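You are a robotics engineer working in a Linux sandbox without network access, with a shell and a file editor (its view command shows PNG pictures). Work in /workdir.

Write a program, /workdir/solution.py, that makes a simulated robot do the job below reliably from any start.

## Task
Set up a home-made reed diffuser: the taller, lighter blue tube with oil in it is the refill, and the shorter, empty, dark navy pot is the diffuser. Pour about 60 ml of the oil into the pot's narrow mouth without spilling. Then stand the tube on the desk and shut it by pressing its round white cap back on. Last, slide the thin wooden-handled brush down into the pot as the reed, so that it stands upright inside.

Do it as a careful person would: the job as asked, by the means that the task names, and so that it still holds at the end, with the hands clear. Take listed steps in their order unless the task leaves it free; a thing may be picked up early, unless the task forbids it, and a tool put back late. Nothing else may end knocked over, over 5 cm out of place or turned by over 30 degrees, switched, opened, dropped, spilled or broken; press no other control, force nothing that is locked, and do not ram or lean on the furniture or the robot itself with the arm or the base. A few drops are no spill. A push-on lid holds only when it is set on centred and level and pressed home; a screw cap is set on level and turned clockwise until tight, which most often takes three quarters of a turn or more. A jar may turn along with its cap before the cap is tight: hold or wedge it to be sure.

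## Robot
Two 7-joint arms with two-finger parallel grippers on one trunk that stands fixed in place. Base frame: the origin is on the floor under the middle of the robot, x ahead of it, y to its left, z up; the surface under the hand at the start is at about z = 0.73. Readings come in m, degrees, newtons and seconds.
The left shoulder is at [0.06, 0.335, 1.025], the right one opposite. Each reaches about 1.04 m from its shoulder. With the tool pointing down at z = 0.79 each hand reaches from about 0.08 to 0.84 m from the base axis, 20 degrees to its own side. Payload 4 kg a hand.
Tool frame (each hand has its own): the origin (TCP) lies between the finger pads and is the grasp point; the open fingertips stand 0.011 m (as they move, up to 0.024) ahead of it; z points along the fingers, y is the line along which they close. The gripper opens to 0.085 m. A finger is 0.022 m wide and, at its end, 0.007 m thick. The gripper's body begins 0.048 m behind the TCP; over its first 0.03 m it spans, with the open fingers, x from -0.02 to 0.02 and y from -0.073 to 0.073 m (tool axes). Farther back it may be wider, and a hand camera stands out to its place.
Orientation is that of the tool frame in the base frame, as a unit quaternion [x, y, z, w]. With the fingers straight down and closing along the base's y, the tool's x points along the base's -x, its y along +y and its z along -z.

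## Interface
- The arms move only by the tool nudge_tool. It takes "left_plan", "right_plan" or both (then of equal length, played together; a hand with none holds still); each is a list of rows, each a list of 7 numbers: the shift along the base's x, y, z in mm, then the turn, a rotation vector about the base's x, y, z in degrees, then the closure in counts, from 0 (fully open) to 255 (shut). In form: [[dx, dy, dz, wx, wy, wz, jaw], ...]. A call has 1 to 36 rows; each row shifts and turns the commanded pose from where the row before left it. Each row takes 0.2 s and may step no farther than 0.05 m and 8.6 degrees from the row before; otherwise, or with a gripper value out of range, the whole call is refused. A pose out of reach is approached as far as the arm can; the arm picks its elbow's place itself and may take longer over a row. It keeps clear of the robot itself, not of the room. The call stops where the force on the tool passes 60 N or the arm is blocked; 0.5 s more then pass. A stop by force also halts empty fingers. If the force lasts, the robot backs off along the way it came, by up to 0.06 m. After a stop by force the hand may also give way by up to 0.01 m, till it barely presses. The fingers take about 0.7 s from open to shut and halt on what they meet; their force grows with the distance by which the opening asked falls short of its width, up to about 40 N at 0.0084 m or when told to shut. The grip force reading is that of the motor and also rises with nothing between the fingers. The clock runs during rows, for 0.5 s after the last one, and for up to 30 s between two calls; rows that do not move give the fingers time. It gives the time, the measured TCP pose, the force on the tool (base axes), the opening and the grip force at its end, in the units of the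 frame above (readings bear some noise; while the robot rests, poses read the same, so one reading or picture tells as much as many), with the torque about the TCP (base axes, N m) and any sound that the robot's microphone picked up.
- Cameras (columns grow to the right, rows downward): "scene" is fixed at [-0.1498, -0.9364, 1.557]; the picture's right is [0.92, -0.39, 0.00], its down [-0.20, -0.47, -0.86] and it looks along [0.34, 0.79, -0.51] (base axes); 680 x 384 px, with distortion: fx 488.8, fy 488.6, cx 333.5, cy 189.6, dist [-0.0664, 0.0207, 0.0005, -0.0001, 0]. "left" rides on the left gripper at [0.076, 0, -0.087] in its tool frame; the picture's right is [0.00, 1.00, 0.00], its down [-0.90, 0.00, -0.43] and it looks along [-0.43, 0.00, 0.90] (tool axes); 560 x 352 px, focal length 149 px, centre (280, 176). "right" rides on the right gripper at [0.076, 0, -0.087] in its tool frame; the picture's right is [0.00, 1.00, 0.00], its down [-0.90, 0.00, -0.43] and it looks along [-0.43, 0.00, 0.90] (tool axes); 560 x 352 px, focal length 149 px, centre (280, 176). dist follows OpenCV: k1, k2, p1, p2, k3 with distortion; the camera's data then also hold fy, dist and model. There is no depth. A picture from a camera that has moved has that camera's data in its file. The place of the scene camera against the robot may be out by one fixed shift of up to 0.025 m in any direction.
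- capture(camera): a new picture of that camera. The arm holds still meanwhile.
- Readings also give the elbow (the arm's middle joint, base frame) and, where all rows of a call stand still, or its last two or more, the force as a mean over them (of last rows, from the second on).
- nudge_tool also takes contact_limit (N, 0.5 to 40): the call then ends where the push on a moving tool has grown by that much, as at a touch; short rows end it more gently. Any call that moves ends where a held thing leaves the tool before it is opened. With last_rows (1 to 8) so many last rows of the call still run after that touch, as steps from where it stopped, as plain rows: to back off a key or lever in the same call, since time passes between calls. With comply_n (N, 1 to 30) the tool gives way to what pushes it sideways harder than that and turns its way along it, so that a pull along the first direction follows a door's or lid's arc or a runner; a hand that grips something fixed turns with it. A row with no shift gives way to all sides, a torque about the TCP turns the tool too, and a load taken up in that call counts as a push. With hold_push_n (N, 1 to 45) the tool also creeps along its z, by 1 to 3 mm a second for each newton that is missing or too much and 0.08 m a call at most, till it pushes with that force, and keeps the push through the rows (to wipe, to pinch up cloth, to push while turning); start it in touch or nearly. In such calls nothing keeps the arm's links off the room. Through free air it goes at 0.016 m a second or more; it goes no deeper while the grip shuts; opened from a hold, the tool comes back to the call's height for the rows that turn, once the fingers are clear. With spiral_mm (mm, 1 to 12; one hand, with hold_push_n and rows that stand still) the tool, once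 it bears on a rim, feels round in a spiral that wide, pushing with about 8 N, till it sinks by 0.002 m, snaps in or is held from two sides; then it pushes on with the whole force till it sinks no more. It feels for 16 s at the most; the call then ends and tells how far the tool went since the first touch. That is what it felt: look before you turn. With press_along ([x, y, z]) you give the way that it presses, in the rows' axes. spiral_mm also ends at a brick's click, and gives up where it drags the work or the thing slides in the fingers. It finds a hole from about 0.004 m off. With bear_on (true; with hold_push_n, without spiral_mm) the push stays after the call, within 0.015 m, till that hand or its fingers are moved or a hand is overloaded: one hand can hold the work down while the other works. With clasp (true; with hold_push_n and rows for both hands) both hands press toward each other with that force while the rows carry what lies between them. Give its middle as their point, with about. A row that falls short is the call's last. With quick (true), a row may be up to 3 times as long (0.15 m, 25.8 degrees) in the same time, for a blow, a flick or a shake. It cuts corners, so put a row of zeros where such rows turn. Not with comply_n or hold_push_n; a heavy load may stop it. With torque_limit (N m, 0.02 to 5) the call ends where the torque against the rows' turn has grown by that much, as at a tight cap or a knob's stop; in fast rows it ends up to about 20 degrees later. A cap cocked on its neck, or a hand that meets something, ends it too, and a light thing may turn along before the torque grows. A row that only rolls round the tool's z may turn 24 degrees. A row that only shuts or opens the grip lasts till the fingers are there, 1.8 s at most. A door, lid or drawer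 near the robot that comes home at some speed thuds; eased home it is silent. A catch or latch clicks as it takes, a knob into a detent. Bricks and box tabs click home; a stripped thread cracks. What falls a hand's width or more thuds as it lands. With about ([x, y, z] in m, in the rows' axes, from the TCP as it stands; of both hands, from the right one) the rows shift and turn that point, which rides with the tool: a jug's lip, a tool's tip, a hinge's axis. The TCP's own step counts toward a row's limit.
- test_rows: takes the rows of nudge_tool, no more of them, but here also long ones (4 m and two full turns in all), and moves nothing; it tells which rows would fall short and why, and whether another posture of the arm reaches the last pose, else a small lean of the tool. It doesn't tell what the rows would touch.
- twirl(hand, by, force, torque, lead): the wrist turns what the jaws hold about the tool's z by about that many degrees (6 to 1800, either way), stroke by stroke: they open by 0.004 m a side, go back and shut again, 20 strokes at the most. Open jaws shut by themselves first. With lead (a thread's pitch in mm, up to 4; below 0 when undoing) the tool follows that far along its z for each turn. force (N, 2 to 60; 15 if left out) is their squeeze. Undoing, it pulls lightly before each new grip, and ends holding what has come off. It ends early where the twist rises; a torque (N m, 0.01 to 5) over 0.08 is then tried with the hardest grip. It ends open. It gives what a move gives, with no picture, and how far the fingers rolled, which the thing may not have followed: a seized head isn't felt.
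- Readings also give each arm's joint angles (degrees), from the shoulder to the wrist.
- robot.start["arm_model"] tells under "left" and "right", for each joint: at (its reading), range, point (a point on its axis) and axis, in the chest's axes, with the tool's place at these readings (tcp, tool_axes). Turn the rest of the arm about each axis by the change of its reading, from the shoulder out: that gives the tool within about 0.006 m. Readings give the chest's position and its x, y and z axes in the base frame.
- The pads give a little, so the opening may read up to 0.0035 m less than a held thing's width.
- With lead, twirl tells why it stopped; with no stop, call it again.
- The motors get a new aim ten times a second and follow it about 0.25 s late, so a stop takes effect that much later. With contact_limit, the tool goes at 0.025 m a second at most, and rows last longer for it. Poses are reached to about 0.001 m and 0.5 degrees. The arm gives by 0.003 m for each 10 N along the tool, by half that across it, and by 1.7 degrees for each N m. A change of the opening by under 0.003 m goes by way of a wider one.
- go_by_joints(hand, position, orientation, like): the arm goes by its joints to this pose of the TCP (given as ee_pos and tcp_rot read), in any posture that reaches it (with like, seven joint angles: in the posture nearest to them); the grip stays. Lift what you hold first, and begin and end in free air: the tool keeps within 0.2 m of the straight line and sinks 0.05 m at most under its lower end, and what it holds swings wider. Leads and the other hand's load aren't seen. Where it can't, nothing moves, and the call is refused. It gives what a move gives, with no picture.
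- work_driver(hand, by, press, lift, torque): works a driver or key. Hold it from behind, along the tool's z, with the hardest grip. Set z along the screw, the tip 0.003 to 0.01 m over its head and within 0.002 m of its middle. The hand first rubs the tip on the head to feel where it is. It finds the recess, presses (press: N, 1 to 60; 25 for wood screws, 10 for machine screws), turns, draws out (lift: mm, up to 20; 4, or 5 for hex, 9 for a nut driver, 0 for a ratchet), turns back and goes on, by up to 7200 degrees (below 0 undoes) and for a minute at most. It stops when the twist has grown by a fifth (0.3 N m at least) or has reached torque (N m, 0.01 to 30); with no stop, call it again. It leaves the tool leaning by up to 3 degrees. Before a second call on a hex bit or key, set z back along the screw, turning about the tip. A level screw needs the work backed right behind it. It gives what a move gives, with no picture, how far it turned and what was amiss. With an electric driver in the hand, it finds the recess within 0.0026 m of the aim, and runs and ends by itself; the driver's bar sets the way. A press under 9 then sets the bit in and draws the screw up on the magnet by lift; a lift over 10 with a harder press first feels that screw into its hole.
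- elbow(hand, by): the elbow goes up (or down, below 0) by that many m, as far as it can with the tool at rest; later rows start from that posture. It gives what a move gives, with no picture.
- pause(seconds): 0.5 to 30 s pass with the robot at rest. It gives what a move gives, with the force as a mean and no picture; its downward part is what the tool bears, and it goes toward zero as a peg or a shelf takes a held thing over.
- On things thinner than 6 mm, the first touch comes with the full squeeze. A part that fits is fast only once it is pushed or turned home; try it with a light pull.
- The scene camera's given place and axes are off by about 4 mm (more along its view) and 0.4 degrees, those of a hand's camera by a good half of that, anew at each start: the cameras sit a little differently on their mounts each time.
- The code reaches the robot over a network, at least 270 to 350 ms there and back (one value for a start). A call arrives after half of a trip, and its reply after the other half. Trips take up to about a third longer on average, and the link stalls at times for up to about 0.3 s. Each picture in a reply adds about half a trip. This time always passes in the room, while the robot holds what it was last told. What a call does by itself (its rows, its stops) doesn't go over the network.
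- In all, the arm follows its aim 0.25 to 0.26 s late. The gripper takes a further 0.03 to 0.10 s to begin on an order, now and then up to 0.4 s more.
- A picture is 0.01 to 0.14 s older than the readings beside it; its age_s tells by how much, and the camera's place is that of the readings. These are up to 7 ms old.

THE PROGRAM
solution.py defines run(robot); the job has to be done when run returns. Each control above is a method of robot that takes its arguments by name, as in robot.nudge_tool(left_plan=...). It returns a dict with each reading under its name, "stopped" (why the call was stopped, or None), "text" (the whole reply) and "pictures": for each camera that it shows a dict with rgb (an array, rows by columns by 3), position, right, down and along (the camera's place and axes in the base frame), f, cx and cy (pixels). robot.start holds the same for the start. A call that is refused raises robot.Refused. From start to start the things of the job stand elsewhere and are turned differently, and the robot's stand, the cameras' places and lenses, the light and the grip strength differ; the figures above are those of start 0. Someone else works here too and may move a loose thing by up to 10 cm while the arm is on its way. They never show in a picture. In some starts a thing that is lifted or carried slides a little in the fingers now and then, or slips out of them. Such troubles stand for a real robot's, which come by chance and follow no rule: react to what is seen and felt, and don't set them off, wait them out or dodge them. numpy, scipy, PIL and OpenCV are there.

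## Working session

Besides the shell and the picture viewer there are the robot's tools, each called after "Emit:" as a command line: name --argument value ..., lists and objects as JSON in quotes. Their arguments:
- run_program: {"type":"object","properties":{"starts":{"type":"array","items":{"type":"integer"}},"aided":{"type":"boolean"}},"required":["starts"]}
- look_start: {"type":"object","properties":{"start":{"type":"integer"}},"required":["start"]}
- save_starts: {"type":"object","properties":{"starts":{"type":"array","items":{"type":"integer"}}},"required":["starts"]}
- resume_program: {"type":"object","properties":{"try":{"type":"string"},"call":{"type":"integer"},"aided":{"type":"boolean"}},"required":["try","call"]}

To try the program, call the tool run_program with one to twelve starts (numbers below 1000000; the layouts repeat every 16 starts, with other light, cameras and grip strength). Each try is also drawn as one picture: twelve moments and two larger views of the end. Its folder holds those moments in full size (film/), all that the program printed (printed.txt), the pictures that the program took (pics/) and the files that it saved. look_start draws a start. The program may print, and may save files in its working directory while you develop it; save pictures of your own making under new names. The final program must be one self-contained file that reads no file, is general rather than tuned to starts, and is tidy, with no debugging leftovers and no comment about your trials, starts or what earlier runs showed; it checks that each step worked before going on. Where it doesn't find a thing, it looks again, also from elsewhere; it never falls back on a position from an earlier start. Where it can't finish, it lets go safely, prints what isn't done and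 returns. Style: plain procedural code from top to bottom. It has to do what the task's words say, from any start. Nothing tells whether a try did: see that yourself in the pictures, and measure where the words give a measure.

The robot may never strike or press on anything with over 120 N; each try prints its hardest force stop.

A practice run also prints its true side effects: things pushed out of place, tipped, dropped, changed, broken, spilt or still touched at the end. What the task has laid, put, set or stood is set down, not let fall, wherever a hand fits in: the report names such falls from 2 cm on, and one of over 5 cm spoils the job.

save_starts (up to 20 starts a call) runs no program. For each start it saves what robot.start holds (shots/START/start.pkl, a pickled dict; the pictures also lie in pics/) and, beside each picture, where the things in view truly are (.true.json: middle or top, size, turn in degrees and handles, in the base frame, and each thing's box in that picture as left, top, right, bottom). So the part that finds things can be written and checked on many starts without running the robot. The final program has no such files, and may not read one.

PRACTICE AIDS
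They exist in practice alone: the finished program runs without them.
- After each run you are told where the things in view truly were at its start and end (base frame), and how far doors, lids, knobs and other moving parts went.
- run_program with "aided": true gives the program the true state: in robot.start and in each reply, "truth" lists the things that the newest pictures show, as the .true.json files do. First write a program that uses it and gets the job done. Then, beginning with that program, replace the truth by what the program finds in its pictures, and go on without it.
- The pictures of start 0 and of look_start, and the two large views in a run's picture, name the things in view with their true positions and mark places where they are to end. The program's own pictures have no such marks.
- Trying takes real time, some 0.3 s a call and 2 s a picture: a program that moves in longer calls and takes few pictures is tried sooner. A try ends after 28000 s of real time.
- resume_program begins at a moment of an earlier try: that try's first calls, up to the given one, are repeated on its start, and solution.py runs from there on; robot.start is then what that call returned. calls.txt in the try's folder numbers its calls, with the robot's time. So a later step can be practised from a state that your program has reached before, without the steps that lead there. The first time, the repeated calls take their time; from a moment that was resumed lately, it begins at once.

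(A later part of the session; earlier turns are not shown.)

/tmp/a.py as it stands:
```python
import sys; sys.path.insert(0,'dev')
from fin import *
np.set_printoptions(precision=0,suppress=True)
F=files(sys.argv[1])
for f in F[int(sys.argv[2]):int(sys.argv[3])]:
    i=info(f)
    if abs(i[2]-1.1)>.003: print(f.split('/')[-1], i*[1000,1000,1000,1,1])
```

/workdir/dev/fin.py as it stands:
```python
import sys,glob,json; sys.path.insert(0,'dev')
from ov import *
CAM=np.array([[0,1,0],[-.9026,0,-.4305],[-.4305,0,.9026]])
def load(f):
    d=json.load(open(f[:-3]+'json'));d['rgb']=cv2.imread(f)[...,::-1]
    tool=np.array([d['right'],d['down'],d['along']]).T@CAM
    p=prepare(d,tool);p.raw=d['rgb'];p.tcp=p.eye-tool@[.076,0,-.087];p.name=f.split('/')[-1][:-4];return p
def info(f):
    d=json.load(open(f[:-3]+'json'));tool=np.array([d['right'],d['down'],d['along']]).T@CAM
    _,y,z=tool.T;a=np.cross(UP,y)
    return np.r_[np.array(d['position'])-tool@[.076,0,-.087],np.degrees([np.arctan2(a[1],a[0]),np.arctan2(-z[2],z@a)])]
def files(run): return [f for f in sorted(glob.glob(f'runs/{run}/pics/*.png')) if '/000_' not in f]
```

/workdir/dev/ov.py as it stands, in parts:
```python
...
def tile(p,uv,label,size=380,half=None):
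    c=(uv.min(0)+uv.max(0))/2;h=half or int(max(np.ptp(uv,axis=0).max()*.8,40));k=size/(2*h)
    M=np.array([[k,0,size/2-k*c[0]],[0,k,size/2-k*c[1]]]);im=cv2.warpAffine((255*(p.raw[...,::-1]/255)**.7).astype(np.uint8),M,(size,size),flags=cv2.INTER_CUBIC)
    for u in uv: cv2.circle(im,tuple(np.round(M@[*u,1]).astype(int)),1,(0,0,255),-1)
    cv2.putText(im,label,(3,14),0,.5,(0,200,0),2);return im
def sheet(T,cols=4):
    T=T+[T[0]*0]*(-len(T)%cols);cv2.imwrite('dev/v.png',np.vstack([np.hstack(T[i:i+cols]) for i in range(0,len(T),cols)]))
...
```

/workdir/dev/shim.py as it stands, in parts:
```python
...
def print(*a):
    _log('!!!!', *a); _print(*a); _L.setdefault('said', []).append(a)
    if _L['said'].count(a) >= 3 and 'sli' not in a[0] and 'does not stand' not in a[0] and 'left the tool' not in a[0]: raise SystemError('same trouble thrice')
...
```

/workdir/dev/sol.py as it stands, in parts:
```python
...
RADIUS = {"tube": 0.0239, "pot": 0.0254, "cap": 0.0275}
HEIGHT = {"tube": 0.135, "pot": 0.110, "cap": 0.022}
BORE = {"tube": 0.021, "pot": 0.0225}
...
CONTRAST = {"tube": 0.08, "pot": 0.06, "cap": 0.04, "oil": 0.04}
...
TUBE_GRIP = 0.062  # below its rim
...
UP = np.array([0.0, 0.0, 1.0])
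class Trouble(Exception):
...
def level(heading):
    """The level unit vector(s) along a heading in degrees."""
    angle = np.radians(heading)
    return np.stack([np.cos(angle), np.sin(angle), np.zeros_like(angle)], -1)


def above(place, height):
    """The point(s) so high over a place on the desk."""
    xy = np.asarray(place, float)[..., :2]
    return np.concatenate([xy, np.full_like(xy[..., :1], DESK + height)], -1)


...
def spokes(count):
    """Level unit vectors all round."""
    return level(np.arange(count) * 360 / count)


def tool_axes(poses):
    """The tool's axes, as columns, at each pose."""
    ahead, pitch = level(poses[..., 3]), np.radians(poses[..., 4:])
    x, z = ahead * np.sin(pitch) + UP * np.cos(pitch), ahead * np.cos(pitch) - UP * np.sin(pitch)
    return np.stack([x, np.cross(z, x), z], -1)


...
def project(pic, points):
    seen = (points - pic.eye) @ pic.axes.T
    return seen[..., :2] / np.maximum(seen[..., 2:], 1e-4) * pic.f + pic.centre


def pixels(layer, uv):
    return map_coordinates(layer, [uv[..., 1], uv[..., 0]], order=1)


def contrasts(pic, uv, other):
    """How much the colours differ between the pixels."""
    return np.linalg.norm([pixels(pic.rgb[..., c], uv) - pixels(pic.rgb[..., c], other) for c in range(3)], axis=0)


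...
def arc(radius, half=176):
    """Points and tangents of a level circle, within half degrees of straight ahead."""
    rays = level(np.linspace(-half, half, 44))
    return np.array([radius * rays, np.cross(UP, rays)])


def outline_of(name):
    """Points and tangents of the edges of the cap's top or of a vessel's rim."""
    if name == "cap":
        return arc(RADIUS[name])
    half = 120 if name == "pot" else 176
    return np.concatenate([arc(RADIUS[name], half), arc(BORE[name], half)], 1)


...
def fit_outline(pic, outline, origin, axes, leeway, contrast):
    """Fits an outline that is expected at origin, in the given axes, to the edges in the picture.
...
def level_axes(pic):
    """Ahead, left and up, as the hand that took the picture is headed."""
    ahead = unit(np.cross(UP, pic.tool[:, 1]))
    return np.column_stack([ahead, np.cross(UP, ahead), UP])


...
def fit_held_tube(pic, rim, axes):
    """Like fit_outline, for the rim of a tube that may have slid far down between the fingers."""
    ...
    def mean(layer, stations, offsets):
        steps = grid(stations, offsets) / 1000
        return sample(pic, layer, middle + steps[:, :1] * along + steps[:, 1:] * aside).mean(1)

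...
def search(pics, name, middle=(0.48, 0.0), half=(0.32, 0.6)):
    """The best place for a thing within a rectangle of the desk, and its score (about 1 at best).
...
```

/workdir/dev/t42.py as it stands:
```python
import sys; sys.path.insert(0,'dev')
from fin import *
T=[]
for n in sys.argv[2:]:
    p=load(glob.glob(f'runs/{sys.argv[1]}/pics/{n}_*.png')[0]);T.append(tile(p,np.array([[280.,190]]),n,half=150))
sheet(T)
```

```bash
cd /workdir && cat > dev/t60.py <<'E'
import sys; sys.path.insert(0,'dev')
from fin import *
pot=np.array([.41,.336])
T=[]
for n in ['031','033','036','039']:
    p=load(glob.glob(f'runs/063_start141/pics/{n}_*.png')[0])
    m=project(p, above(pot, HEIGHT["pot"] - 0.01) + 0.6 * RADIUS["pot"] * spokes(12))
    print(n,np.round(pixels(p.dark,m),2),np.round(pixels(p.grey,m),2),np.round(pixels(p.warmth,m),2),np.round(pixels(p.blue,m),2))
    T.append(tile(p,m,n,half=90))
sheet(T)
E
python dev/t60.py; cat dev/p2.py
```

```text
031 [1. 1. 1. 1. 1. 1. 1. 1. 1. 1. 1. 1.] [0.2 0.1 0.1 0.1 0.1 0.2 0.3 0.3 0.3 0.4 0.5 0.5] [-0.2 -0.3 -0.3 -0.4 -0.4 -0.4 -0.3 -0.3 -0.3 -0.2 -0.2 -0.2] [1. 1. 1. 1. 1. 1. 1. 1. 1. 1. 1. 1.]
033 [1. 1. 1. 1. 1. 1. 1. 1. 1. 1. 1. 1.] [0.1 0.1 0.1 0.1 0.1 0.1 0.3 0.3 0.3 0.4 0.5 0.4] [-0.2 -0.3 -0.3 -0.3 -0.4 -0.4 -0.3 -0.3 -0.2 -0.2 -0.2 -0.2] [1. 1. 1. 1. 1. 1. 1. 1. 1. 1. 1. 1.]
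036 [1.  1.  1.  0.9 1.  1.  1.  1.  1.  1.  1.  1. ] [0.2 0.2 0.4 0.6 0.4 0.2 0.2 0.2 0.2 0.1 0.1 0.2] [-0.5 -0.5 -0.3 -0.3 -0.4 -0.5 -0.5 -0.5 -0.5 -0.4 -0.4 -0.4] [1. 1. 1. 1. 1. 1. 1. 1. 1. 1. 1. 1.]
039 [1. 1. 1. 1. 1. 1. 1. 1. 1. 1. 1. 1.] [0.1 0.1 0.1 0.1 0.1 0.1 0.1 0.1 0.1 0.1 0.1 0.1] [-0.2 -0.2 -0.2 -0.3 -0.3 -0.4 -0.3 -0.3 -0.4 -0.3 -0.2 -0.2] [1. 1. 1. 1. 1. 1. 1. 1. 1. 1. 1. 1.]


# ---------------------------------------------------------------- moving the hand at work

def order(job, control, **arguments):
    """Calls one of the robot's controls and keeps its readings. Tells whether the call was stopped."""
    job.now = getattr(job.robot, control)(**arguments)
    job.heard += str(job.now.get("heard", ""))
    return job.now["stopped"]


def reading(job, name):
    return np.array(job.now[f"{job.hand}_{name}"])


def tool_now(job):
    return Rotation.from_quat(reading(job, "tcp_rot")).as_matrix()


def pose_now(job):
    _, y, z = tool_now(job).T
    ahead = np.cross(UP, y)
    return np.r_[reading(job, "ee_pos"), np.degrees([np.arctan2(ahead[1], ahead[0]), np.arctan2(-z[2], z @ ahead)])]


def look(job):
    return prepare(job.robot.capture(camera=job.hand)["pictures"][job.hand], tool_now(job))


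def plan_through(job, poses):
    """The argument of nudge_tool that leads through the poses, a row for each.

    A turn within the play of the joints is left out, as it would only shake the tool.
    """
    shifts = np.diff([reading(job, "ee_pos"), *poses[:, :3]], axis=0) * 1000
    tools = Rotation.from_matrix([tool_now(job), *tool_axes(poses)])
    turns = (tools[1:] * tools[:-1].inv()).as_rotvec(degrees=True)
    turns *= np.linalg.norm(turns, axis=1).sum() > 0.6
    return {f"{job.hand}_plan": [[*row, job.jaw[job.hand]] for row in np.c_[shifts, turns].tolist()]}


def glide(job, path, speed, turning, **limits):
    """Eases through the poses at about speed (m/s) and turning (degrees/s). Tells whether it was stopped."""
    path = np.array([pose_now(job), *path])
    path[:, 3] = np.unwrap(path[:, 3], period=360)
    legs = np.diff(path, axis=0)
    seconds = np.maximum(np.linalg.norm(legs[:, :3], axis=1) / speed, np.linalg.norm(legs[:, 3:], axis=1) / turning)
    marks = np.r_[0, np.cumsum(seconds + 1e-6)]
    calls = int(np.ceil(marks[-1] / 6.8))
    share = np.linspace(0, 1, int(np.ceil(marks[-1] / calls / 0.2)) + 2)[1:]
    for call in range(calls):
        stations = (call + share ** 2 * (3 - 2 * share)) * marks[-1] / calls
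        if order(job, "nudge_tool", **plan_through(job, along_path(path, marks, stations)), **limits):
            return True
    return False


def shortfall(job, pose):
    return pose[:3] - reading(job, "ee_pos")


def move(job, *path, speed=0.12, turning=25, **limits):
    """Follows the poses, and makes sure of the last."""
    for poses in (path, path[-1:]):
        if glide(job, poses, speed, turning, **limits):
            raise Trouble(f"a move was {job.now['stopped']}")
        if np.linalg.norm(shortfall(job, path[-1])) < 0.006:
            return
    raise Trouble("the arm fell short of its aim")


def creep(job, *path):
    """Moves among the things, slowly enough to stop at a touch."""
    move(job, *path, speed=0.03, turning=12, contact_limit=1.0)


def feel(job, pose, speed, force=3):
    """Moves toward the pose until something is touched. Tells whether it was."""
    return glide(job, [pose], speed, 12, contact_limit=force)


def set_jaw(job, opening):
    job.jaw[job.hand] = round(255 * (1 - opening / OPEN))
    order(job, "nudge_tool", **{f"{job.hand}_plan": [[0] * 6 + [job.jaw[job.hand]]] * 3})


def swing_to(job, pose, angles=(0, 20, 0, 80, 0, 80, 0)):
    """Goes by the joints to a pose high over the desk, in the posture nearest to the angles."""
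    pose = np.array(pose, float)
    if pose_now(job)[2] < DESK + OVERHEAD:
        raise Trouble(f"the {job.hand} hand is still among the things")
    if order(job, "go_by_joints", hand=job.hand, position=pose[:3].tolist(), like=[float(a) for a in angles],
             orientation=Rotation.from_matrix(tool_axes(pose)).as_quat().tolist()):
        raise Trouble(f"a move was stopped ({job.now['stopped']})")


# ---------------------------------------------------------------- looking over the desk

def survey(job, *needed):
    """Finds the things with both hand cameras, from further viewpoints if need be, and maps the clutter."""
    job.views, found = [], set()
    for x, y, heading in VIEWPOINTS:
        for job.hand in sorted(SIDE, key=lambda hand: SIDE[hand] * job.now[f"{hand}_ee_pos"][1]):
            swing_to(job, (x, SIDE[job.hand] * y, DESK + HIGH, SIDE[job.hand] * heading, 90))
            job.views.append(look(job))
        if len(job.views) < 4:
            continue
        for name in job.loose:
            place, score = search(job.views, name)
            if score > 0.55:
                job.places[name] = place
                found.add(name)
        if found.issuperset(needed):
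            job.clutter = clutter_distances(job)
            return
    raise Trouble(f"the {' and the '.join(sorted(set(needed) - found))} could not be found")


def look_again(job, name):
    """Finds a thing anew from close by, as someone may have moved it. Returns the picture."""
    pic = look(job)
    place, score = search([pic], name, job.places[name], (0.04, 0.04))
    if score < 0.45 or np.linalg.norm(place[:2] - job.places[name][:2]) > 0.015:
        raise Trouble(f"the {name} is not where it was")
    job.places[name] = place
    return pic


def posts(job, names):
    """Upright cylinders (x, y, radius, height) that cover the named things."""
    cover = []
    for name in job.places.keys() & names:
        place = job.places[name]
        if name == "brush":
            cover += [(*(place + step * level(place[2]))[:2], 0.011, 0.01) for step in span(0.09, 0.015)]
        else:
            cover.append((*place, RADIUS["cap"], HEIGHT[name] + 0.015 * (name == "tube")))
    return cover


def distances(points, cylinders):
    """How far each point is from the nearest cylinder."""
    nearest = np.full(points.shape[:-1], np.inf)
    for x, y, radius, height in cylinders:
        out, over = np.hypot(points[..., 0] - x, points[..., 1] - y) - radius, points[..., 2] - DESK - height
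        nearest = np.minimum(nearest, np.where((out > 0) & (over > 0), np.hypot(out, over), np.maximum(out, over)))
    return nearest


def seen_empty(job, points):
    """Whether a picture of the survey shows the bare desk through each point; well above it, anything as pale."""
    low = points[..., 2] < DESK + 0.035
    return np.max([np.where(low, sample(pic, pic.bare, points), sample(pic, pic.white, points))
                   for pic in job.views], 0) > 0.5


def bare_share(job, spots, name="tube", radius=0.036):
    """How much of the ground round each spot is bare desk, but for the named thing."""
    feet = above(spots, 0)[..., None, :] + radius * spokes(16)
    return (seen_empty(job, feet) | (distances(feet, posts(job, {name})) < 0.007)).mean(-1)


def clutter_distances(job):
    """For each cell of the space over the desk, how far it is from anything that is not a thing of the job."""
    cells = CORNER + CELL * np.moveaxis(np.indices((70, 120, 30)), 0, -1)
    empty = seen_empty(job, cells)
    past_edge = np.cumsum(empty[..., :1], 0) > 2
    filled = np.logical_and.accumulate(~empty, 2) & past_edge
    filled &= (cells[..., 2] < DESK + 0.15) | (cells[..., 0] > 0.72)
    filled &= distances(cells[..., :1, :], posts(job, job.places)) > 0.03
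    return distance_transform_edt(~filled) * CELL


# ---------------------------------------------------------------- choosing a hand and a way

def hand_balls(opening):
    """Balls (x, y, z, radius in the tool frame) that cover the fingers, the camera, the hand and the wrist."""
    half = opening / 2
    paired = [(0, half + 0.004, 0.008, 0.012), (0, half + 0.01, -0.02, 0.015), (0, half + 0.013, -0.045, 0.02),
              (0, 0.045, -0.075, 0.026), (0.081, 0.01, -0.097, 0.021), (0.06, 0.025, -0.18, 0.03)]
    middle = [(0, 0, -0.08, 0.03), (0, 0, -0.11, 0.04), (-0.04, 0, -0.1, 0.032), (0, 0, -0.15, 0.047),
              (0, 0, -0.2, 0.048), (0, 0, -0.25, 0.048), (0, 0, -0.31, 0.06)]
    return np.vstack([paired, np.multiply(paired, [1, -1, 1, 1]), middle])


def crowding(job, path, balls, handled):
    """A cost that grows as the balls, led along the path, come near anything but the handled things."""
    poses = along_path(path, range(len(path)), np.arange(0, len(path) - 0.99, 0.1))
    centres = poses[:, None, :3] + balls[:, :3] @ np.swapaxes(tool_axes(poses), 1, 2)
    things = distances(centres, TRUNK + posts(job, job.places.keys() - handled))
    desk = np.where(balls[:, 2] < -0.07, centres[..., 2] - DESK, 1)
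    clutter = map_coordinates(job.clutter, np.moveaxis((centres - CORNER) / CELL, 2, 0), order=1, mode="nearest")
    rooms = [(gap - balls[:, 3]).min() for gap in (things, desk, clutter)]
    return float(np.dot([20, 20, 5], np.exp(-np.array(rooms) / [0.006, 0.008, 0.012])))


def arm_at(job, hand, angles):
    """For each row of joint angles: the TCP, the tool's axes, and a point on each joint and its axis."""
    model = job.arms[hand]
    turn = np.tile(np.transpose(job.now["chest axes"]), (len(angles), 1, 1))
    shift, points, axes = np.array(job.now["chest position"]), [], []
    for point, axis, change in zip(model["point"], unit(np.array(model["axis"])), (angles - model["at"]).T):
        points.append(shift + turn @ point)
        axes.append(turn @ axis)
        turn = turn @ Rotation.from_rotvec(change[:, None] * axis, degrees=True).as_matrix()
        shift = points[-1] - turn @ point
    return shift + turn @ model["tcp"], turn @ np.transpose(model["tool_axes"]), np.stack(points, 1), np.stack(axes, 1)


def step_toward(job, hand, angles, poses):
    """The joint angles after the least motion toward the poses; also the miss and the joints' places before it."""
    tcp, tool, points, axes = arm_at(job, hand, angles)
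    miss = np.c_[poses[:, :3] - tcp, np.cross(tool, tool_axes(poses), axis=1).sum(2) / 2]
    levers = np.concatenate([np.cross(axes, tcp[:, None] - points), axes], 2)
    step = levers @ np.linalg.solve(np.swapaxes(levers, 1, 2) @ levers + 1e-4 * np.eye(6), miss[..., None])
    step = np.degrees(step[..., 0])
    step /= np.maximum(np.abs(step).max(1, keepdims=True) / 25, 1)
    return angles + step, np.linalg.norm(miss, axis=1), points


def strain(job, hand, paths):
    """For each path, the best posture to begin it in, and a cost for nearing joint limits, the mast and the desk."""
    seeds = [(swivel, 20, swivel, 90, roll, 60, -roll) for swivel, roll in grid([-60, 0, 60], [-90, 0, 90])]
    angles, tries = np.tile(seeds, (len(paths), 1)), np.repeat(paths, len(seeds), 0)
    for _ in range(20):
        angles = step_toward(job, hand, angles, tries[:, 0])[0]
    first = angles = (angles + 180) % 360 - 180
    low, high = np.transpose(job.arms[hand]["range"])
    worst, travel = np.zeros((2, len(tries)))
    for leg in range(paths.shape[1] - 1):
        for share in (0.17, 0.33, 0.5, 0.67, 0.83, 1, 1, 1):
            before, poses = angles, (1 - share) * tries[:, leg] + share * tries[:, leg + 1]
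            angles, miss, joints = step_toward(job, hand, angles, poses)
            margin = np.maximum(np.minimum(angles - low, high - angles).min(1), -10)
            room = distances(np.linspace(joints[:, 2:5], joints[:, 3:6], 4), [MAST]).min((0, 2))
            worst = np.maximum(worst, 10 * np.exp(-margin / 5) + 4 * np.exp(-room / 0.025)
                               + np.exp((DESK + 0.35 - joints[:, 3, 2]) / 0.07))
            travel += np.linalg.norm(angles - before, axis=1)
        worst += 100 * (miss > 0.003)
    costs = (worst + travel / 500).reshape(len(paths), -1)
    return first.reshape(len(paths), -1, 7)[np.arange(len(paths)), costs.argmin(1)], costs.min(1)


def ranked(job, ways):
    """Each way with each hand as (cost, hand, first posture, way), the best first."""
    paths = np.array([way.path for way in ways])
    paths[..., 3] = np.unwrap(paths[..., 3], period=360)
    return sorted(((cost + way.cost, hand, angles, way) for hand in SIDE
                   for angles, cost, way in zip(*strain(job, hand, paths), ways)), key=lambda choice: choice[0])


def set_out(job, ways):
    """Parks one arm and brings the other to the beginning of the best way that it can follow. Returns that way."""
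    tried = set()
    for cost, hand, angles, way in ranked(job, ways):
        kind = (hand, *(round(pose[3]) for pose in way.path))
        if cost > 60 or kind in tried or len(tried) == 14:
            continue
        tried.add(kind)
        job.hand = "left" if hand == "right" else "right"
        swing_to(job, (0.4, SIDE[job.hand] * 0.58, DESK + HIGH, 0, 90))
        job.hand = hand
        try:
            swing_to(job, way.path[0], angles)
        except (Trouble, job.robot.Refused):
            continue
        if "every row is in reach" in job.robot.test_rows(**plan_through(job, np.array(way.path)))["text"]:
            return way
    raise Trouble("neither hand has a clear way")
```

View /workdir/dev/v.png

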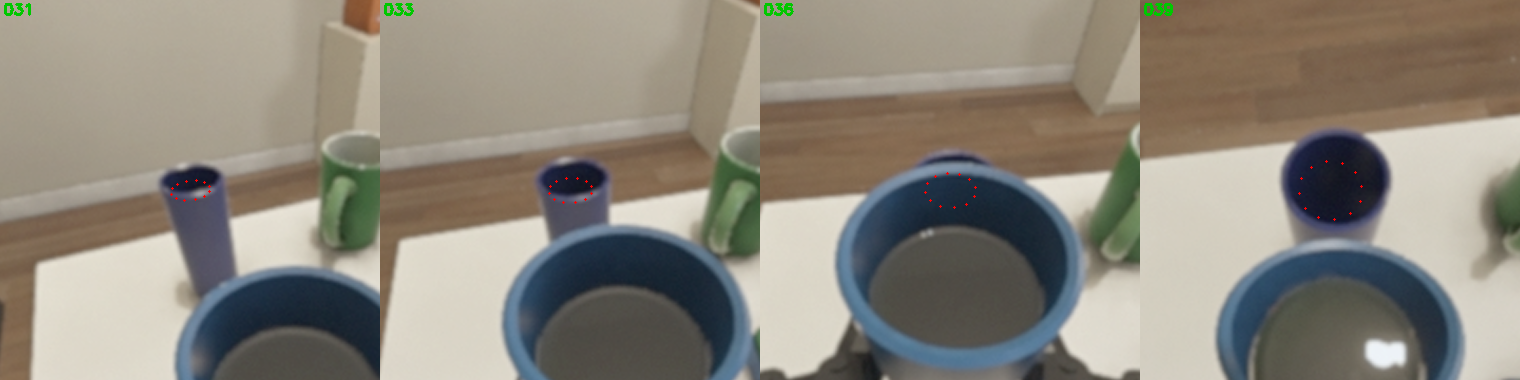

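```bash
cd /workdir && cat > dev/t61.py <<'E'
import sys; sys.path.insert(0,'dev')
from fin import *
np.set_printoptions(precision=4,suppress=True)
run='063_start141'
F=files(run);I=np.array([info(f) for f in F])
V=[load(f) for f in F[:4]];pot=search(V,'pot');print(pot);pot=pot[0]
k=[i for i in range(len(F)) if .82<I[i,2]<.88 and 50<I[i,4]<70]
T=[]
for i in k:
    p=load(F[i]);axes=level_axes(p);g=above(pot,.11)
    v,s=fit_outline(p,outline_of('pot'),g,axes,(.011,.011,.006,0),CONTRAST['pot'])
    top=g+axes@v[:3]
    o=fit_outline(p,arc(RADIUS['pot'],100),top,axes,(0,0,0,0),CONTRAST['pot'])[1]
    print(p.name,I[i],v,round(s,2),round(o,2),top)
    if len(T)<4: T.append(tile(p,project(p,top+outline_of('pot')[0][::2]@axes.T),p.name,half=35))
sheet(T)
E
python dev/t61.py
```

```text
(array([0.4085, 0.331 ]), np.float64(0.756320595741272))
039_left [ 0.3938  0.2319  0.8548 82.6746 56.1121] [ 0.0071 -0.0031 -0.0041 -0.    ] 0.5 0.65 [0.4125 0.3377 0.8359]
091_left [  0.4324   0.2347   0.8531 105.1104  55.8748] [ 0.0062 -0.0052 -0.0036 -0.    ] 0.51 0.74 [0.4119 0.3383 0.8364]
137_left [  0.4327   0.2324   0.8559 105.1245  56.3062] [ 0.006  -0.0052 -0.0034 -0.    ] 0.51 0.75 [0.412  0.3381 0.8366]
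183_left [  0.432    0.2333   0.8565 105.2843  56.3496] [ 0.0056 -0.0054 -0.0035 -0.    ] 0.51 0.82 [0.4123 0.3378 0.8365]
227_left [  0.4308   0.2348   0.8544 105.2662  56.0393] [ 0.0059 -0.0055 -0.0036 -0.    ] 0.51 0.77 [0.4122 0.3382 0.8364]
268_left [  0.433    0.2332   0.8529 104.9632  56.2428] [ 0.0056 -0.0054 -0.0033 -0.    ] 0.54 0.8 [0.4123 0.3378 0.8367]
311_left [  0.4306   0.2356   0.8533 104.934   56.1139] [ 0.0059 -0.0053 -0.0033 -0.    ] 0.5 0.78 [0.4121 0.3381 0.8367]
352_left [  0.4317   0.2336   0.8555 105.2315  56.4501] [ 0.0059 -0.0055 -0.0036 -0.    ] 0.51 0.76 [0.4123 0.3382 0.8364]
394_left [  0.4325   0.2331   0.8557 104.834   56.1256] [ 0.0061 -0.0053 -0.0035 -0.    ] 0.5 0.73 [0.4121 0.3383 0.8365]
434_left [  0.433    0.2321   0.8533 105.0104  56.0418] [ 0.0061 -0.0055 -0.0036 -0.    ] 0.53 0.72 [0.4122 0.3383 0.8364]
476_left [  0.4323   0.234    0.8559 104.9089  56.4819] [ 0.0057 -0.0051 -0.0034 -0.    ] 0.55 0.81 [0.412  0.3378 0.8366]
518_left [  0.4312   0.2359   0.8506 104.9868  56.0694] [ 0.0059 -0.0053 -0.0032 -0.    ] 0.53 0.73 [0.4121 0.3381 0.8368]
```

View /workdir/dev/v.png

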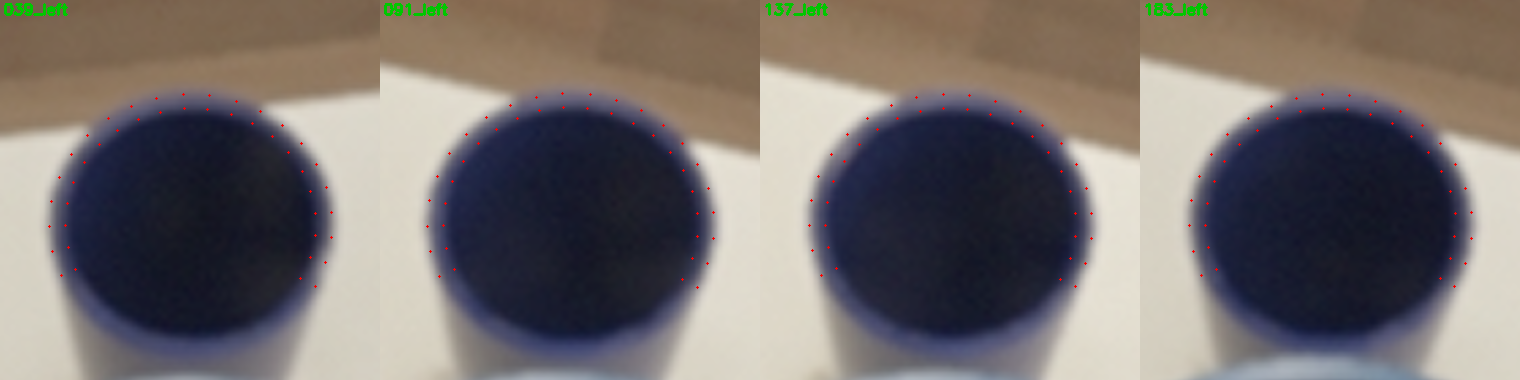

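```bash
cd /workdir && python /tmp/a.py 063_start146 0 30; sed -n 1,70p runs/063_start146/calls.txt | cut -c1-170; ls runs/063_start146; cat runs/063_start146/printed.txt | head
```

```text
018_left.png [398. -83. 925.  30.  30.]
021_left.png [395. -81. 829.  30.  30.]
023_left.png [438. -59. 803.  30.  30.]
026_left.png [438. -59. 803.  30.  30.]
028_left.png [438. -58. 850.  30.  30.]
031_left.png [433.  -2. 855.  37.  31.]
036_left.png [433.  -2. 855.  37.  31.]
059_left.png [408. -31. 924.  45.  30.]
062_left.png [406. -34. 831.  45.  30.]
064_left.png [440.   1. 801.  45.  30.]
067_left.png [440.   1. 801.  45.  30.]
069_left.png [440.   1. 848.  45.  30.]
072_left.png [444.  51. 848.  56.  30.]
074_left.png [447. 103. 848.  67.  31.]
077_left.png [449. 101. 850.  67.  57.]
079_left.png [463. 140. 851.  68.  65.]
082_left.png [458. 130. 851.  67.  89.]
084_left.png [459. 129. 857.  67.  98.]
087_left.png [458. 130. 860.  67. 101.]
089_left.png [459. 129. 863.  67. 109.]
094_left.png [456. 122. 846.  68.  83.]
098_left.png [447. 103. 848.  68.  37.]
1 9.7 s go_by_joints
2 10.2 s capture
3 20.0 s go_by_joints
4 20.4 s capture
5 23.2 s go_by_joints
6 23.6 s capture
7 26.4 s go_by_joints
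8 26.8 s capture
9 36.2 s go_by_joints
10 42.3 s go_by_joints
11 42.8 s test_rows
12 45.5 s nudge_tool
13 45.9 s capture
14 51.5 s nudge_tool
15 52.0 s capture
16 56.0 s nudge_tool
17 56.4 s capture
18 59.0 s nudge_tool
19 59.5 s capture
20 62.9 s nudge_tool
21 63.3 s capture
22 68.0 s nudge_tool
23 68.3 s capture
24 70.4 s nudge_tool
25 71.7 s nudge_tool
26 74.2 s nudge_tool
27 74.6 s capture
28 77.5 s nudge_tool
29 79.8 s nudge_tool
30 82.7 s nudge_tool
31 84.2 s nudge_tool
32 89.1 s go_by_joints
33 89.5 s capture
34 94.1 s go_by_joints
35 94.5 s capture
36 97.3 s go_by_joints
37 97.7 s capture
38 100.6 s go_by_joints
39 101.0 s capture
40 110.7 s go_by_joints
41 117.3 s go_by_joints
42 117.7 s test_rows
43 120.4 s nudge_tool
44 120.8 s capture
45 126.3 s nudge_tool
46 126.7 s capture
47 130.7 s nudge_tool
48 131.1 s capture
49 133.7 s nudge_tool
50 134.0 s capture
51 137.2 s nudge_tool
52 137.6 s capture
53 141.7 s nudge_tool
54 142.1 s capture
55 146.4 s nudge_tool
56 146.9 s capture
57 151.7 s nudge_tool
58 152.1 s capture
59 155.8 s nudge_tool
60 156.2 s capture
61 163.3 s nudge_tool
62 163.7 s capture
63 171.0 s nudge_tool
64 171.3 s capture
65 177.6 s nudge_tool
66 178.0 s capture
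67 185.3 s nudge_tool
68 185.7 s capture
69 190.6 s pause
70 194.4 s nudge_tool
calls.txt
film
film.png
pics
printed.txt
solution.py
While pouring the oil and standing the tube on the desk: a move was stopped in row 11 (left hand): the force on the tool changed by as much as was asked; the commanded pose now lies on the row's line, as far along as the tool got.
```

```bash
cd /workdir && python dev/t42.py 063_start146 028 031 036 062 && python - <<'E'
import sys; sys.path.insert(0,'dev')
from fin import *
np.set_printoptions(precision=4,suppress=True)
for n in ['026','028','031','036']:
    p=load(glob.glob(f'runs/063_start146/pics/{n}_*.png')[0])
    ax=level_axes(p)
    print(n,fit_held_tube(p,p.tcp+TUBE_GRIP*UP,ax))
E
```

```text
026 (array([-0.0001, -0.0008,  0.0006, -0.1938]), np.float64(0.9634761988931602))
028 (array([-0.0024, -0.0007, -0.0054, -1.1827]), np.float64(0.913957559153371))
031 (array([ 0.0078, -0.0009, -0.0516,  0.0729]), np.float64(0.880982749145608))
036 (array([ 0.0078, -0.0009, -0.0517, -0.6327]), np.float64(0.8493116236743408))
```

View /workdir/dev/v.png

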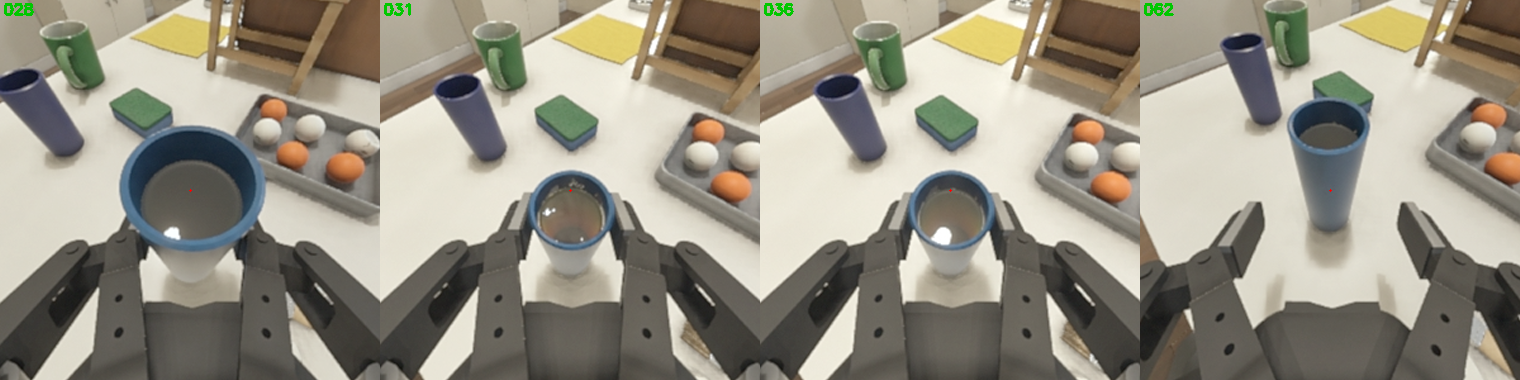

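```bash
cd /workdir && nproc && ls runs | sed 's/_.*//' | uniq -c | awk '$1>=8' | tr '\n' ' ' && cat > dev/t62.py <<'E'
import sys,os,pickle; sys.path.insert(0,'dev')
os.environ['OMP_NUM_THREADS']='1';os.environ['OPENBLAS_NUM_THREADS']='1'
from fin import *
from multiprocessing import Pool
def band(pic,name,top,axes):
    radii=np.array([BORE[name]-.005,BORE[name]-.001,RADIUS[name]+.001,RADIUS[name]+.005])
    rings=project(pic,top+radii[:,None,None]*arc(1,100)[0]@axes.T)
    i,a,o=contrasts(pic,rings[:-1],rings[1:])
    return np.mean(a>np.maximum(i,o)+CONTRAST[name])
def one(p,name,g):
    axes=level_axes(p)
    v,s=fit_outline(p,outline_of(name),g,axes,(.011,.011,.006,0),CONTRAST[name])
    top=g+axes@v[:3]
    o=fit_outline(p,arc(RADIUS[name],100),top,axes,(0,0,0,0),CONTRAST[name])[1]
    return dict(v=v,s=s,o=o,b=band(p,name,top,axes),top=top)
def work(run):
    cv2.setNumThreads(1)
    rng=np.random.default_rng(abs(hash(run))%1000)
    F=files(run);I=np.array([info(f) for f in F]);out=[];V=[];P=None;ns=0
    for f,q in zip(F,I):
        if abs(q[2]-1.10)<.004 and abs(q[4]-90)<2:
            V.append(f);continue
        if V:
            ns+=1
            if ns>5: break
            W=[load(x) for x in V];P={n:search(W,n)[0] for n in('pot','tube')};V=[]
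        if P is None: continue
        kind=None
        lip=q[:2]+.06*level(q[3])[:2];cam=(q[:3]+tool_axes(q)@[.076,0,0])[:2]
        if .82<q[2]<.88 and q[4]>50 and np.linalg.norm(lip-P['pot'])<.05: kind=('pot','pour')
        elif abs(q[2]-.96)<.03 and q[4]>80 and np.linalg.norm(cam-P['pot'])<.008: kind=('pot','over')
        elif abs(q[4]-30)<2 and q[2]<.835 and np.linalg.norm(q[:2]-P['tube'])<.056 and (q[2]>.82 or np.linalg.norm(q[:2]-P['tube'])<.01): kind=('tube','grasp')
        elif abs(q[2]-.925)<.005 and q[4]>80 and np.linalg.norm(cam-P['tube'])<.008: kind=('tube','cap')
        if not kind: continue
        p=load(f);name=kind[0];g=above(P[name],HEIGHT[name])
        r=one(p,name,g);d=rng.uniform(.015,.07)*level(rng.uniform(0,360))
        out.append((f,kind,r,one(p,name,g+d)))
    return out
if __name__=='__main__':
    runs=[d[5:] for n in sys.argv[1:] for d in sorted(glob.glob(f'runs/{n}_start*'))]
    with Pool(os.cpu_count()) as P: R=sum(P.map(work,runs,1),[])
    pickle.dump(R,open('/tmp/t62.pkl','wb'));print(len(R))
E
```

```text
2
      8 019       8 021      10 022      12 025      12 027      12 028      12 031      12 038      10 041      10 042       8 043      12 044      12 048      12 049      10 054      12 056      12 063 
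```

```bash
cd /workdir && time python dev/t62.py 027 028 031 038 044 048 049 056 063
```

```text
1316
real	6m30.787s
user	12m45.781s
sys	0m2.568s
```

```bash
cd /workdir && cat > dev/t63.py <<'E'
import pickle,numpy as np,collections
np.set_printoptions(precision=2,suppress=True,linewidth=150)
R=pickle.load(open('/tmp/t62.pkl','rb'))
inr=lambda r: not np.any(np.abs(r['v'][:3])>[.014,.014,.009])
old=lambda r: inr(r) and (r['s']>=.6 or r['o']>=.85)
for kind in sorted({r[1] for r in R}):
    S=[r for r in R if r[1]==kind]
    print(kind,len(S))
    for k in 'sob': print('  ',k,np.percentile([r[2][k] for r in S],[0,1,3,10,50]))
    for f,_,r,_ in S:
        if (not old(r) or r['s']<.6 or r['b']<.8) and '141' not in f: print('     ',f[5:],np.round(r['v'][:3]*1000),*(f"{k}={r[k]:.2f}" for k in 'sob'))
    W=[(f,n) for f,_,r,n in S if old(r) and inr(n) and np.linalg.norm(n['top']-r['top'])>.008]
    print('   wrong',len(W))
    for k in 'sob': print('  ',k,np.percentile([n[k] for f,n in W],[50,90,97,99,100]))
E
python dev/t63.py
```

```text
('pot', 'over') 52
   s [0.53 0.54 0.55 0.6  0.73]
   o [0.97 0.97 0.98 0.99 1.  ]
   b [0.89 0.9  0.91 0.98 1.  ]
      048_start106/pics/147_left.png [ 2.  2. -3.] s=0.54 o=1.00 b=1.00
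      049_start120/pics/143_left.png [-2. -3. -5.] s=0.56 o=0.99 b=1.00
      056_start136/pics/144_left.png [-4. -4. -4.] s=0.53 o=1.00 b=1.00
      063_start137/pics/142_right.png [ 7. -2. -1.] s=0.57 o=1.00 b=1.00
      063_start138/pics/146_left.png [ 4. -0. -0.] s=0.56 o=1.00 b=1.00
   wrong 26
   s [0.26 0.38 0.39 0.39 0.39]
   o [0.21 0.39 0.41 0.42 0.42]
   b [0.22 0.41 0.6  0.61 0.61]
('pot', 'pour') 785
   s [0.4  0.51 0.6  0.69 0.94]
   o [0.43 0.69 0.74 0.82 1.  ]
   b [0.25 0.5  0.66 0.8  1.  ]
      027_start42/pics/039_right.png [-1. -2.  0.] s=0.64 o=0.76 b=0.75
      027_start45/pics/042_left.png [-5. -1.  3.] s=0.61 o=0.74 b=0.70
      027_start47/pics/045_left.png [ 3.  2. -0.] s=0.65 o=0.74 b=0.75
      027_start48/pics/061_left.png [1. 2. 1.] s=0.67 o=0.74 b=0.55
      027_start49/pics/058_left.png [3. 1. 2.] s=0.65 o=0.73 b=0.73
      027_start50/pics/041_left.png [0. 3. 3.] s=0.64 o=0.75 b=0.73
      027_start53/pics/036_left.png [0. 0. 2.] s=0.69 o=0.75 b=0.64
      028_start54/pics/034_right.png [-3.  3.  6.] s=0.97 o=0.96 b=0.41
      028_start54/pics/036_right.png [-0.  4.  5.] s=0.65 o=0.72 b=0.55
      028_start54/pics/053_right.png [0. 3. 5.] s=0.92 o=0.85 b=0.80
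      028_start55/pics/038_left.png [0. 2. 1.] s=0.60 o=0.77 b=0.80
      028_start56/pics/036_right.png [ 1. -1.  0.] s=0.60 o=0.72 b=0.73
      028_start58/pics/039_right.png [-3.  1.  2.] s=0.48 o=0.70 b=0.68
      028_start59/pics/038_right.png [ 1. -0.  4.] s=0.62 o=0.76 b=0.75
      028_start60/pics/039_left.png [-1. -3. -1.] s=0.67 o=0.76 b=0.75
      028_start62/pics/045_left.png [ 0. -0.  4.] s=0.69 o=0.77 b=0.77
      028_start64/pics/049_left.png [-2.  1.  1.] s=0.71 o=0.80 b=0.68
      028_start65/pics/087_right.png [-6.  1. -1.] s=0.72 o=0.85 b=0.80
      031_start64/pics/048_left.png [-0.  1.  0.] s=0.75 o=0.84 b=0.66
      031_start67/pics/042_left.png [-2. -3.  1.] s=0.69 o=0.80 b=0.80
      031_start68/pics/048_left.png [-3. -2.  1.] s=0.71 o=0.82 b=0.80
      031_start69/pics/036_left.png [1. 5. 3.] s=0.63 o=0.72 b=0.66
      031_start70/pics/034_right.png [1. 4. 4.] s=0.80 o=0.79 b=0.34
      031_start70/pics/036_right.png [3. 4. 3.] s=0.61 o=0.67 b=0.64
      031_start70/pics/053_right.png [3. 4. 4.] s=0.95 o=0.90 b=0.73
      031_start72/pics/034_right.png [ 0.  2. -1.] s=0.56 o=1.00 b=1.00
      031_start73/pics/036_right.png [4. 4. 0.] s=0.69 o=0.82 b=0.75
      038_start77/pics/042_left.png [-2. -3.  4.] s=0.66 o=0.79 b=0.77
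      038_start78/pics/070_left.png [-3. -1. -3.] s=0.60 o=0.80 b=0.80
      038_start80/pics/048_left.png [-5.  0.  6.] s=0.68 o=0.80 b=0.61
      038_start82/pics/038_left.png [ 0.  1. -4.] s=0.56 o=1.00 b=1.00
      038_start82/pics/041_left.png [-0.  1. -4.] s=0.43 o=0.77 b=0.77
      038_start83/pics/042_left.png [-1.  2.  1.] s=0.73 o=0.85 b=0.80
      038_start84/pics/123_left.png [ 1. -1.  5.] s=0.62 o=0.76 b=0.52
      038_start85/pics/036_left.png [ 3. -3. -1.] s=0.69 o=0.82 b=0.77
      038_start85/pics/064_left.png [ 3. -4. -0.] s=0.62 o=0.79 b=0.75
      038_start86/pics/033_right.png [ 0. -4.  5.] s=0.91 o=0.88 b=0.34
      038_start86/pics/036_right.png [ 1. -4.  6.] s=0.64 o=0.72 b=0.32
      038_start86/pics/053_right.png [ 3. -4.  4.] s=0.96 o=0.89 b=0.66
      038_start87/pics/038_left.png [-2.  4.  7.] s=0.65 o=0.76 b=0.73
      038_start88/pics/033_right.png [ 1.  2. -4.] s=0.56 o=1.00 b=1.00
      038_start88/pics/036_right.png [ 0.  2. -4.] s=0.63 o=0.80 b=0.77
      044_start100/pics/048_right.png [1. 3. 5.] s=0.70 o=0.83 b=0.70
      044_start100/pics/076_right.png [2. 3. 5.] s=0.68 o=0.81 b=0.75
      044_start89/pics/036_left.png [ 1. -1.  1.] s=0.68 o=0.81 b=0.66
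      044_start90/pics/039_right.png [-3. -1.  4.] s=0.67 o=0.80 b=0.80
      044_start92/pics/080_left.png [ 6.  1. -1.] s=0.67 o=0.78 b=0.75
      044_start93/pics/042_left.png [ 1. -0. -1.] s=0.68 o=0.78 b=0.77
      044_start97/pics/048_left.png [ 2.  0. -0.] s=0.62 o=0.77 b=0.73
      044_start98/pics/039_left.png [-1.  8.  3.] s=0.64 o=0.77 b=0.75
      044_start99/pics/042_left.png [-0.  6.  1.] s=0.66 o=0.79 b=0.77
      048_start102/pics/034_right.png [-0. -1.  9.] s=0.94 o=0.95 b=0.32
      048_start102/pics/036_right.png [ 1. -1. 10.] s=0.61 o=0.65 b=0.32
      048_start102/pics/053_right.png [ 4. -1.  7.] s=0.93 o=0.91 b=0.70
      048_start103/pics/038_left.png [-2. -1. -1.] s=0.71 o=0.80 b=0.80
      048_start105/pics/036_left.png [-5.  4.  4.] s=0.52 o=0.93 b=0.91
      048_start106/pics/039_right.png [1. 4. 2.] s=0.62 o=0.76 b=0.75
      048_start107/pics/038_right.png [-2.  2.  5.] s=0.61 o=0.74 b=0.73
      048_start108/pics/039_left.png [-2.  0.  3.] s=0.60 o=0.79 b=0.77
      048_start110/pics/042_left.png [1. 1. 2.] s=0.69 o=0.80 b=0.77
      049_start113/pics/048_left.png [-1. -2.  9.] s=0.55 o=0.68 b=0.68
      049_start115/pics/042_left.png [1. 1. 1.] s=0.62 o=0.75 b=0.75
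      049_start117/pics/036_left.png [-2. -2. -1.] s=0.67 o=0.72 b=0.68
      049_start118/pics/034_right.png [-5.  0. -1.] s=0.96 o=0.95 b=0.25
      049_start118/pics/036_right.png [-5.  0. -1.] s=0.77 o=0.89 b=0.68
      049_start119/pics/038_left.png [-2. -1. -2.] s=0.59 o=0.80 b=0.77
      049_start121/pics/036_left.png [ 1.  5. -1.] s=0.57 o=0.65 b=0.61
      056_start125/pics/042_left.png [-2.  7.  6.] s=0.62 o=0.69 b=0.68
      056_start126/pics/039_left.png [-4.  2.  3.] s=0.59 o=0.98 b=1.00
      056_start126/pics/041_left.png [-5.  2.  5.] s=0.46 o=0.67 b=0.64
      056_start127/pics/045_left.png [ 3. -2. -1.] s=0.51 o=0.79 b=0.77
      056_start128/pics/048_left.png [-4. -1.  5.] s=0.67 o=0.79 b=0.64
      056_start129/pics/048_left.png [-1. -4.  4.] s=0.66 o=0.77 b=0.77
      056_start131/pics/040_left.png [ 0. -2. -2.] s=0.60 o=1.00 b=1.00
      056_start131/pics/042_left.png [ 0. -2. -1.] s=0.44 o=0.80 b=0.80
      056_start132/pics/048_right.png [ 2. -3.  2.] s=0.79 o=0.86 b=0.77
      056_start133/pics/036_left.png [-3. -1.  2.] s=0.59 o=0.63 b=0.61
      056_start134/pics/034_right.png [-3.  1. -2.] s=0.82 o=0.86 b=0.39
      056_start134/pics/036_right.png [-3.  1. -3.] s=0.67 o=0.79 b=0.61
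      056_start134/pics/053_right.png [-3.  1. -2.] s=0.93 o=0.85 b=0.73
      056_start135/pics/038_left.png [-2.  5.  5.] s=0.68 o=0.80 b=0.77
      056_start136/pics/034_right.png [-2.  0. -2.] s=0.51 o=1.00 b=1.00
      056_start136/pics/036_right.png [-4.  0.  2.] s=0.40 o=0.74 b=0.73
      063_start137/pics/036_right.png [3. 2. 2.] s=0.54 o=0.71 b=0.66
      063_start139/pics/038_right.png [-2.  1. -2.] s=0.70 o=0.81 b=0.80
      063_start140/pics/039_left.png [ 6. -5.  4.] s=0.61 o=0.75 b=0.73
      063_start144/pics/048_left.png [3. 3. 5.] s=0.65 o=0.76 b=0.57
      063_start145/pics/048_left.png [ 1. -1.  2.] s=0.64 o=0.73 b=0.70
      063_start146/pics/079_left.png [ 1.  0. -1.] s=0.61 o=0.73 b=0.73
      063_start147/pics/073_left.png [ 1. -2. -1.] s=0.64 o=0.80 b=0.80
      063_start148/pics/048_right.png [ 1. -2.  1.] s=0.73 o=0.83 b=0.75
   wrong 618
   s [0.28 0.41 0.46 0.51 0.57]
   o [0.24 0.39 0.47 0.54 0.59]
   b [0.27 0.48 0.61 0.7  0.93]
('tube', 'cap') 105
   s [0.56 0.58 0.69 0.74 0.96]
   o [0.13 0.9  0.9  0.94 1.  ]
   b [0.82 0.82 0.89 0.95 1.  ]
      028_start57/pics/142_right.png [1. 4. 4.] s=0.56 o=0.13 b=1.00
      063_start148/pics/115_left.png [-1. -0. -5.] s=0.58 o=1.00 b=1.00
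   wrong 71
   s [0.24 0.35 0.39 0.43 0.47]
   o [0.2  0.33 0.36 0.39 0.43]
   b [0.18 0.34 0.38 0.42 0.45]
('tube', 'grasp') 374
   s [0.57 0.73 0.78 0.85 0.94]
   o [0.47 0.58 0.68 0.76 0.9 ]
   b [0.45 0.59 0.66 0.84 0.95]
      027_start42/pics/021_right.png [-3.  1. -1.] s=0.81 o=0.78 b=0.66
      027_start42/pics/023_right.png [-4.  1. -1.] s=0.96 o=0.92 b=0.70
      027_start42/pics/026_right.png [-3. -1. -1.] s=0.97 o=0.94 b=0.70
      027_start53/pics/021_left.png [ 1. -0.  1.] s=0.93 o=0.86 b=0.64
      028_start54/pics/021_right.png [-5.  1.  4.] s=0.94 o=0.91 b=0.45
      028_start54/pics/023_right.png [-5.  1.  4.] s=0.97 o=0.88 b=0.75
      028_start54/pics/026_right.png [-5.  1.  4.] s=0.96 o=0.89 b=0.73
      028_start56/pics/021_right.png [-0. -1.  1.] s=0.91 o=0.91 b=0.68
      028_start56/pics/023_right.png [ 0. -0.  0.] s=0.93 o=0.84 b=0.80
      028_start56/pics/026_right.png [ 1. -3.  0.] s=0.95 o=0.81 b=0.66
      028_start57/pics/021_left.png [ 3. -2. -3.] s=0.93 o=0.92 b=0.59
      028_start63/pics/022_left.png [-4. -3.  1.] s=0.93 o=0.87 b=0.75
      031_start69/pics/021_left.png [-2.  4.  3.] s=0.92 o=0.82 b=0.50
      031_start70/pics/023_right.png [-2.  5.  4.] s=0.93 o=0.82 b=0.77
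      031_start70/pics/026_right.png [-2.  5.  4.] s=0.91 o=0.81 b=0.80
      031_start72/pics/021_right.png [ 0.  1. -0.] s=0.78 o=0.71 b=0.66
      038_start78/pics/023_left.png [-2. -3. -3.] s=0.93 o=0.83 b=0.80
      038_start78/pics/026_left.png [-2. -3. -3.] s=0.94 o=0.82 b=0.80
      038_start81/pics/026_left.png [ 4. -7. -3.] s=0.89 o=0.76 b=0.80
      038_start84/pics/061_left.png [-1. -1.  1.] s=0.89 o=0.73 b=0.66
      038_start85/pics/021_left.png [ 3. -3. -2.] s=0.89 o=0.78 b=0.59
      038_start86/pics/021_right.png [-0. -0.  3.] s=0.82 o=0.84 b=0.80
      038_start88/pics/021_right.png [ 0.  3. -3.] s=0.78 o=0.71 b=0.70
      044_start89/pics/021_left.png [-1. -4. -0.] s=0.92 o=0.88 b=0.66
      048_start102/pics/023_right.png [-5.  5.  7.] s=0.97 o=0.95 b=0.68
      048_start102/pics/026_right.png [-5.  4.  7.] s=0.94 o=0.90 b=0.75
      048_start105/pics/021_left.png [-5.  3.  2.] s=0.77 o=0.47 b=0.59
      049_start117/pics/021_left.png [ 1. -1. -1.] s=0.94 o=0.95 b=0.70
      049_start120/pics/021_right.png [-2.  2.  1.] s=0.96 o=0.94 b=0.68
      049_start121/pics/021_left.png [-8.  4.  5.] s=0.87 o=0.81 b=0.52
      056_start133/pics/021_left.png [-1.  4.  1.] s=0.88 o=0.77 b=0.77
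      056_start136/pics/023_right.png [-4. -2. -0.] s=0.83 o=0.66 b=0.80
      056_start136/pics/026_right.png [-4. -1. -0.] s=0.87 o=0.71 b=0.80
      063_start146/pics/064_left.png [ 1.  1. -1.] s=0.57 o=0.72 b=0.91
   wrong 312
   s [0.28 0.4  0.43 0.48 0.58]
   o [0.26 0.39 0.44 0.55 0.75]
   b [0.34 0.52 0.66 0.72 0.82]
```

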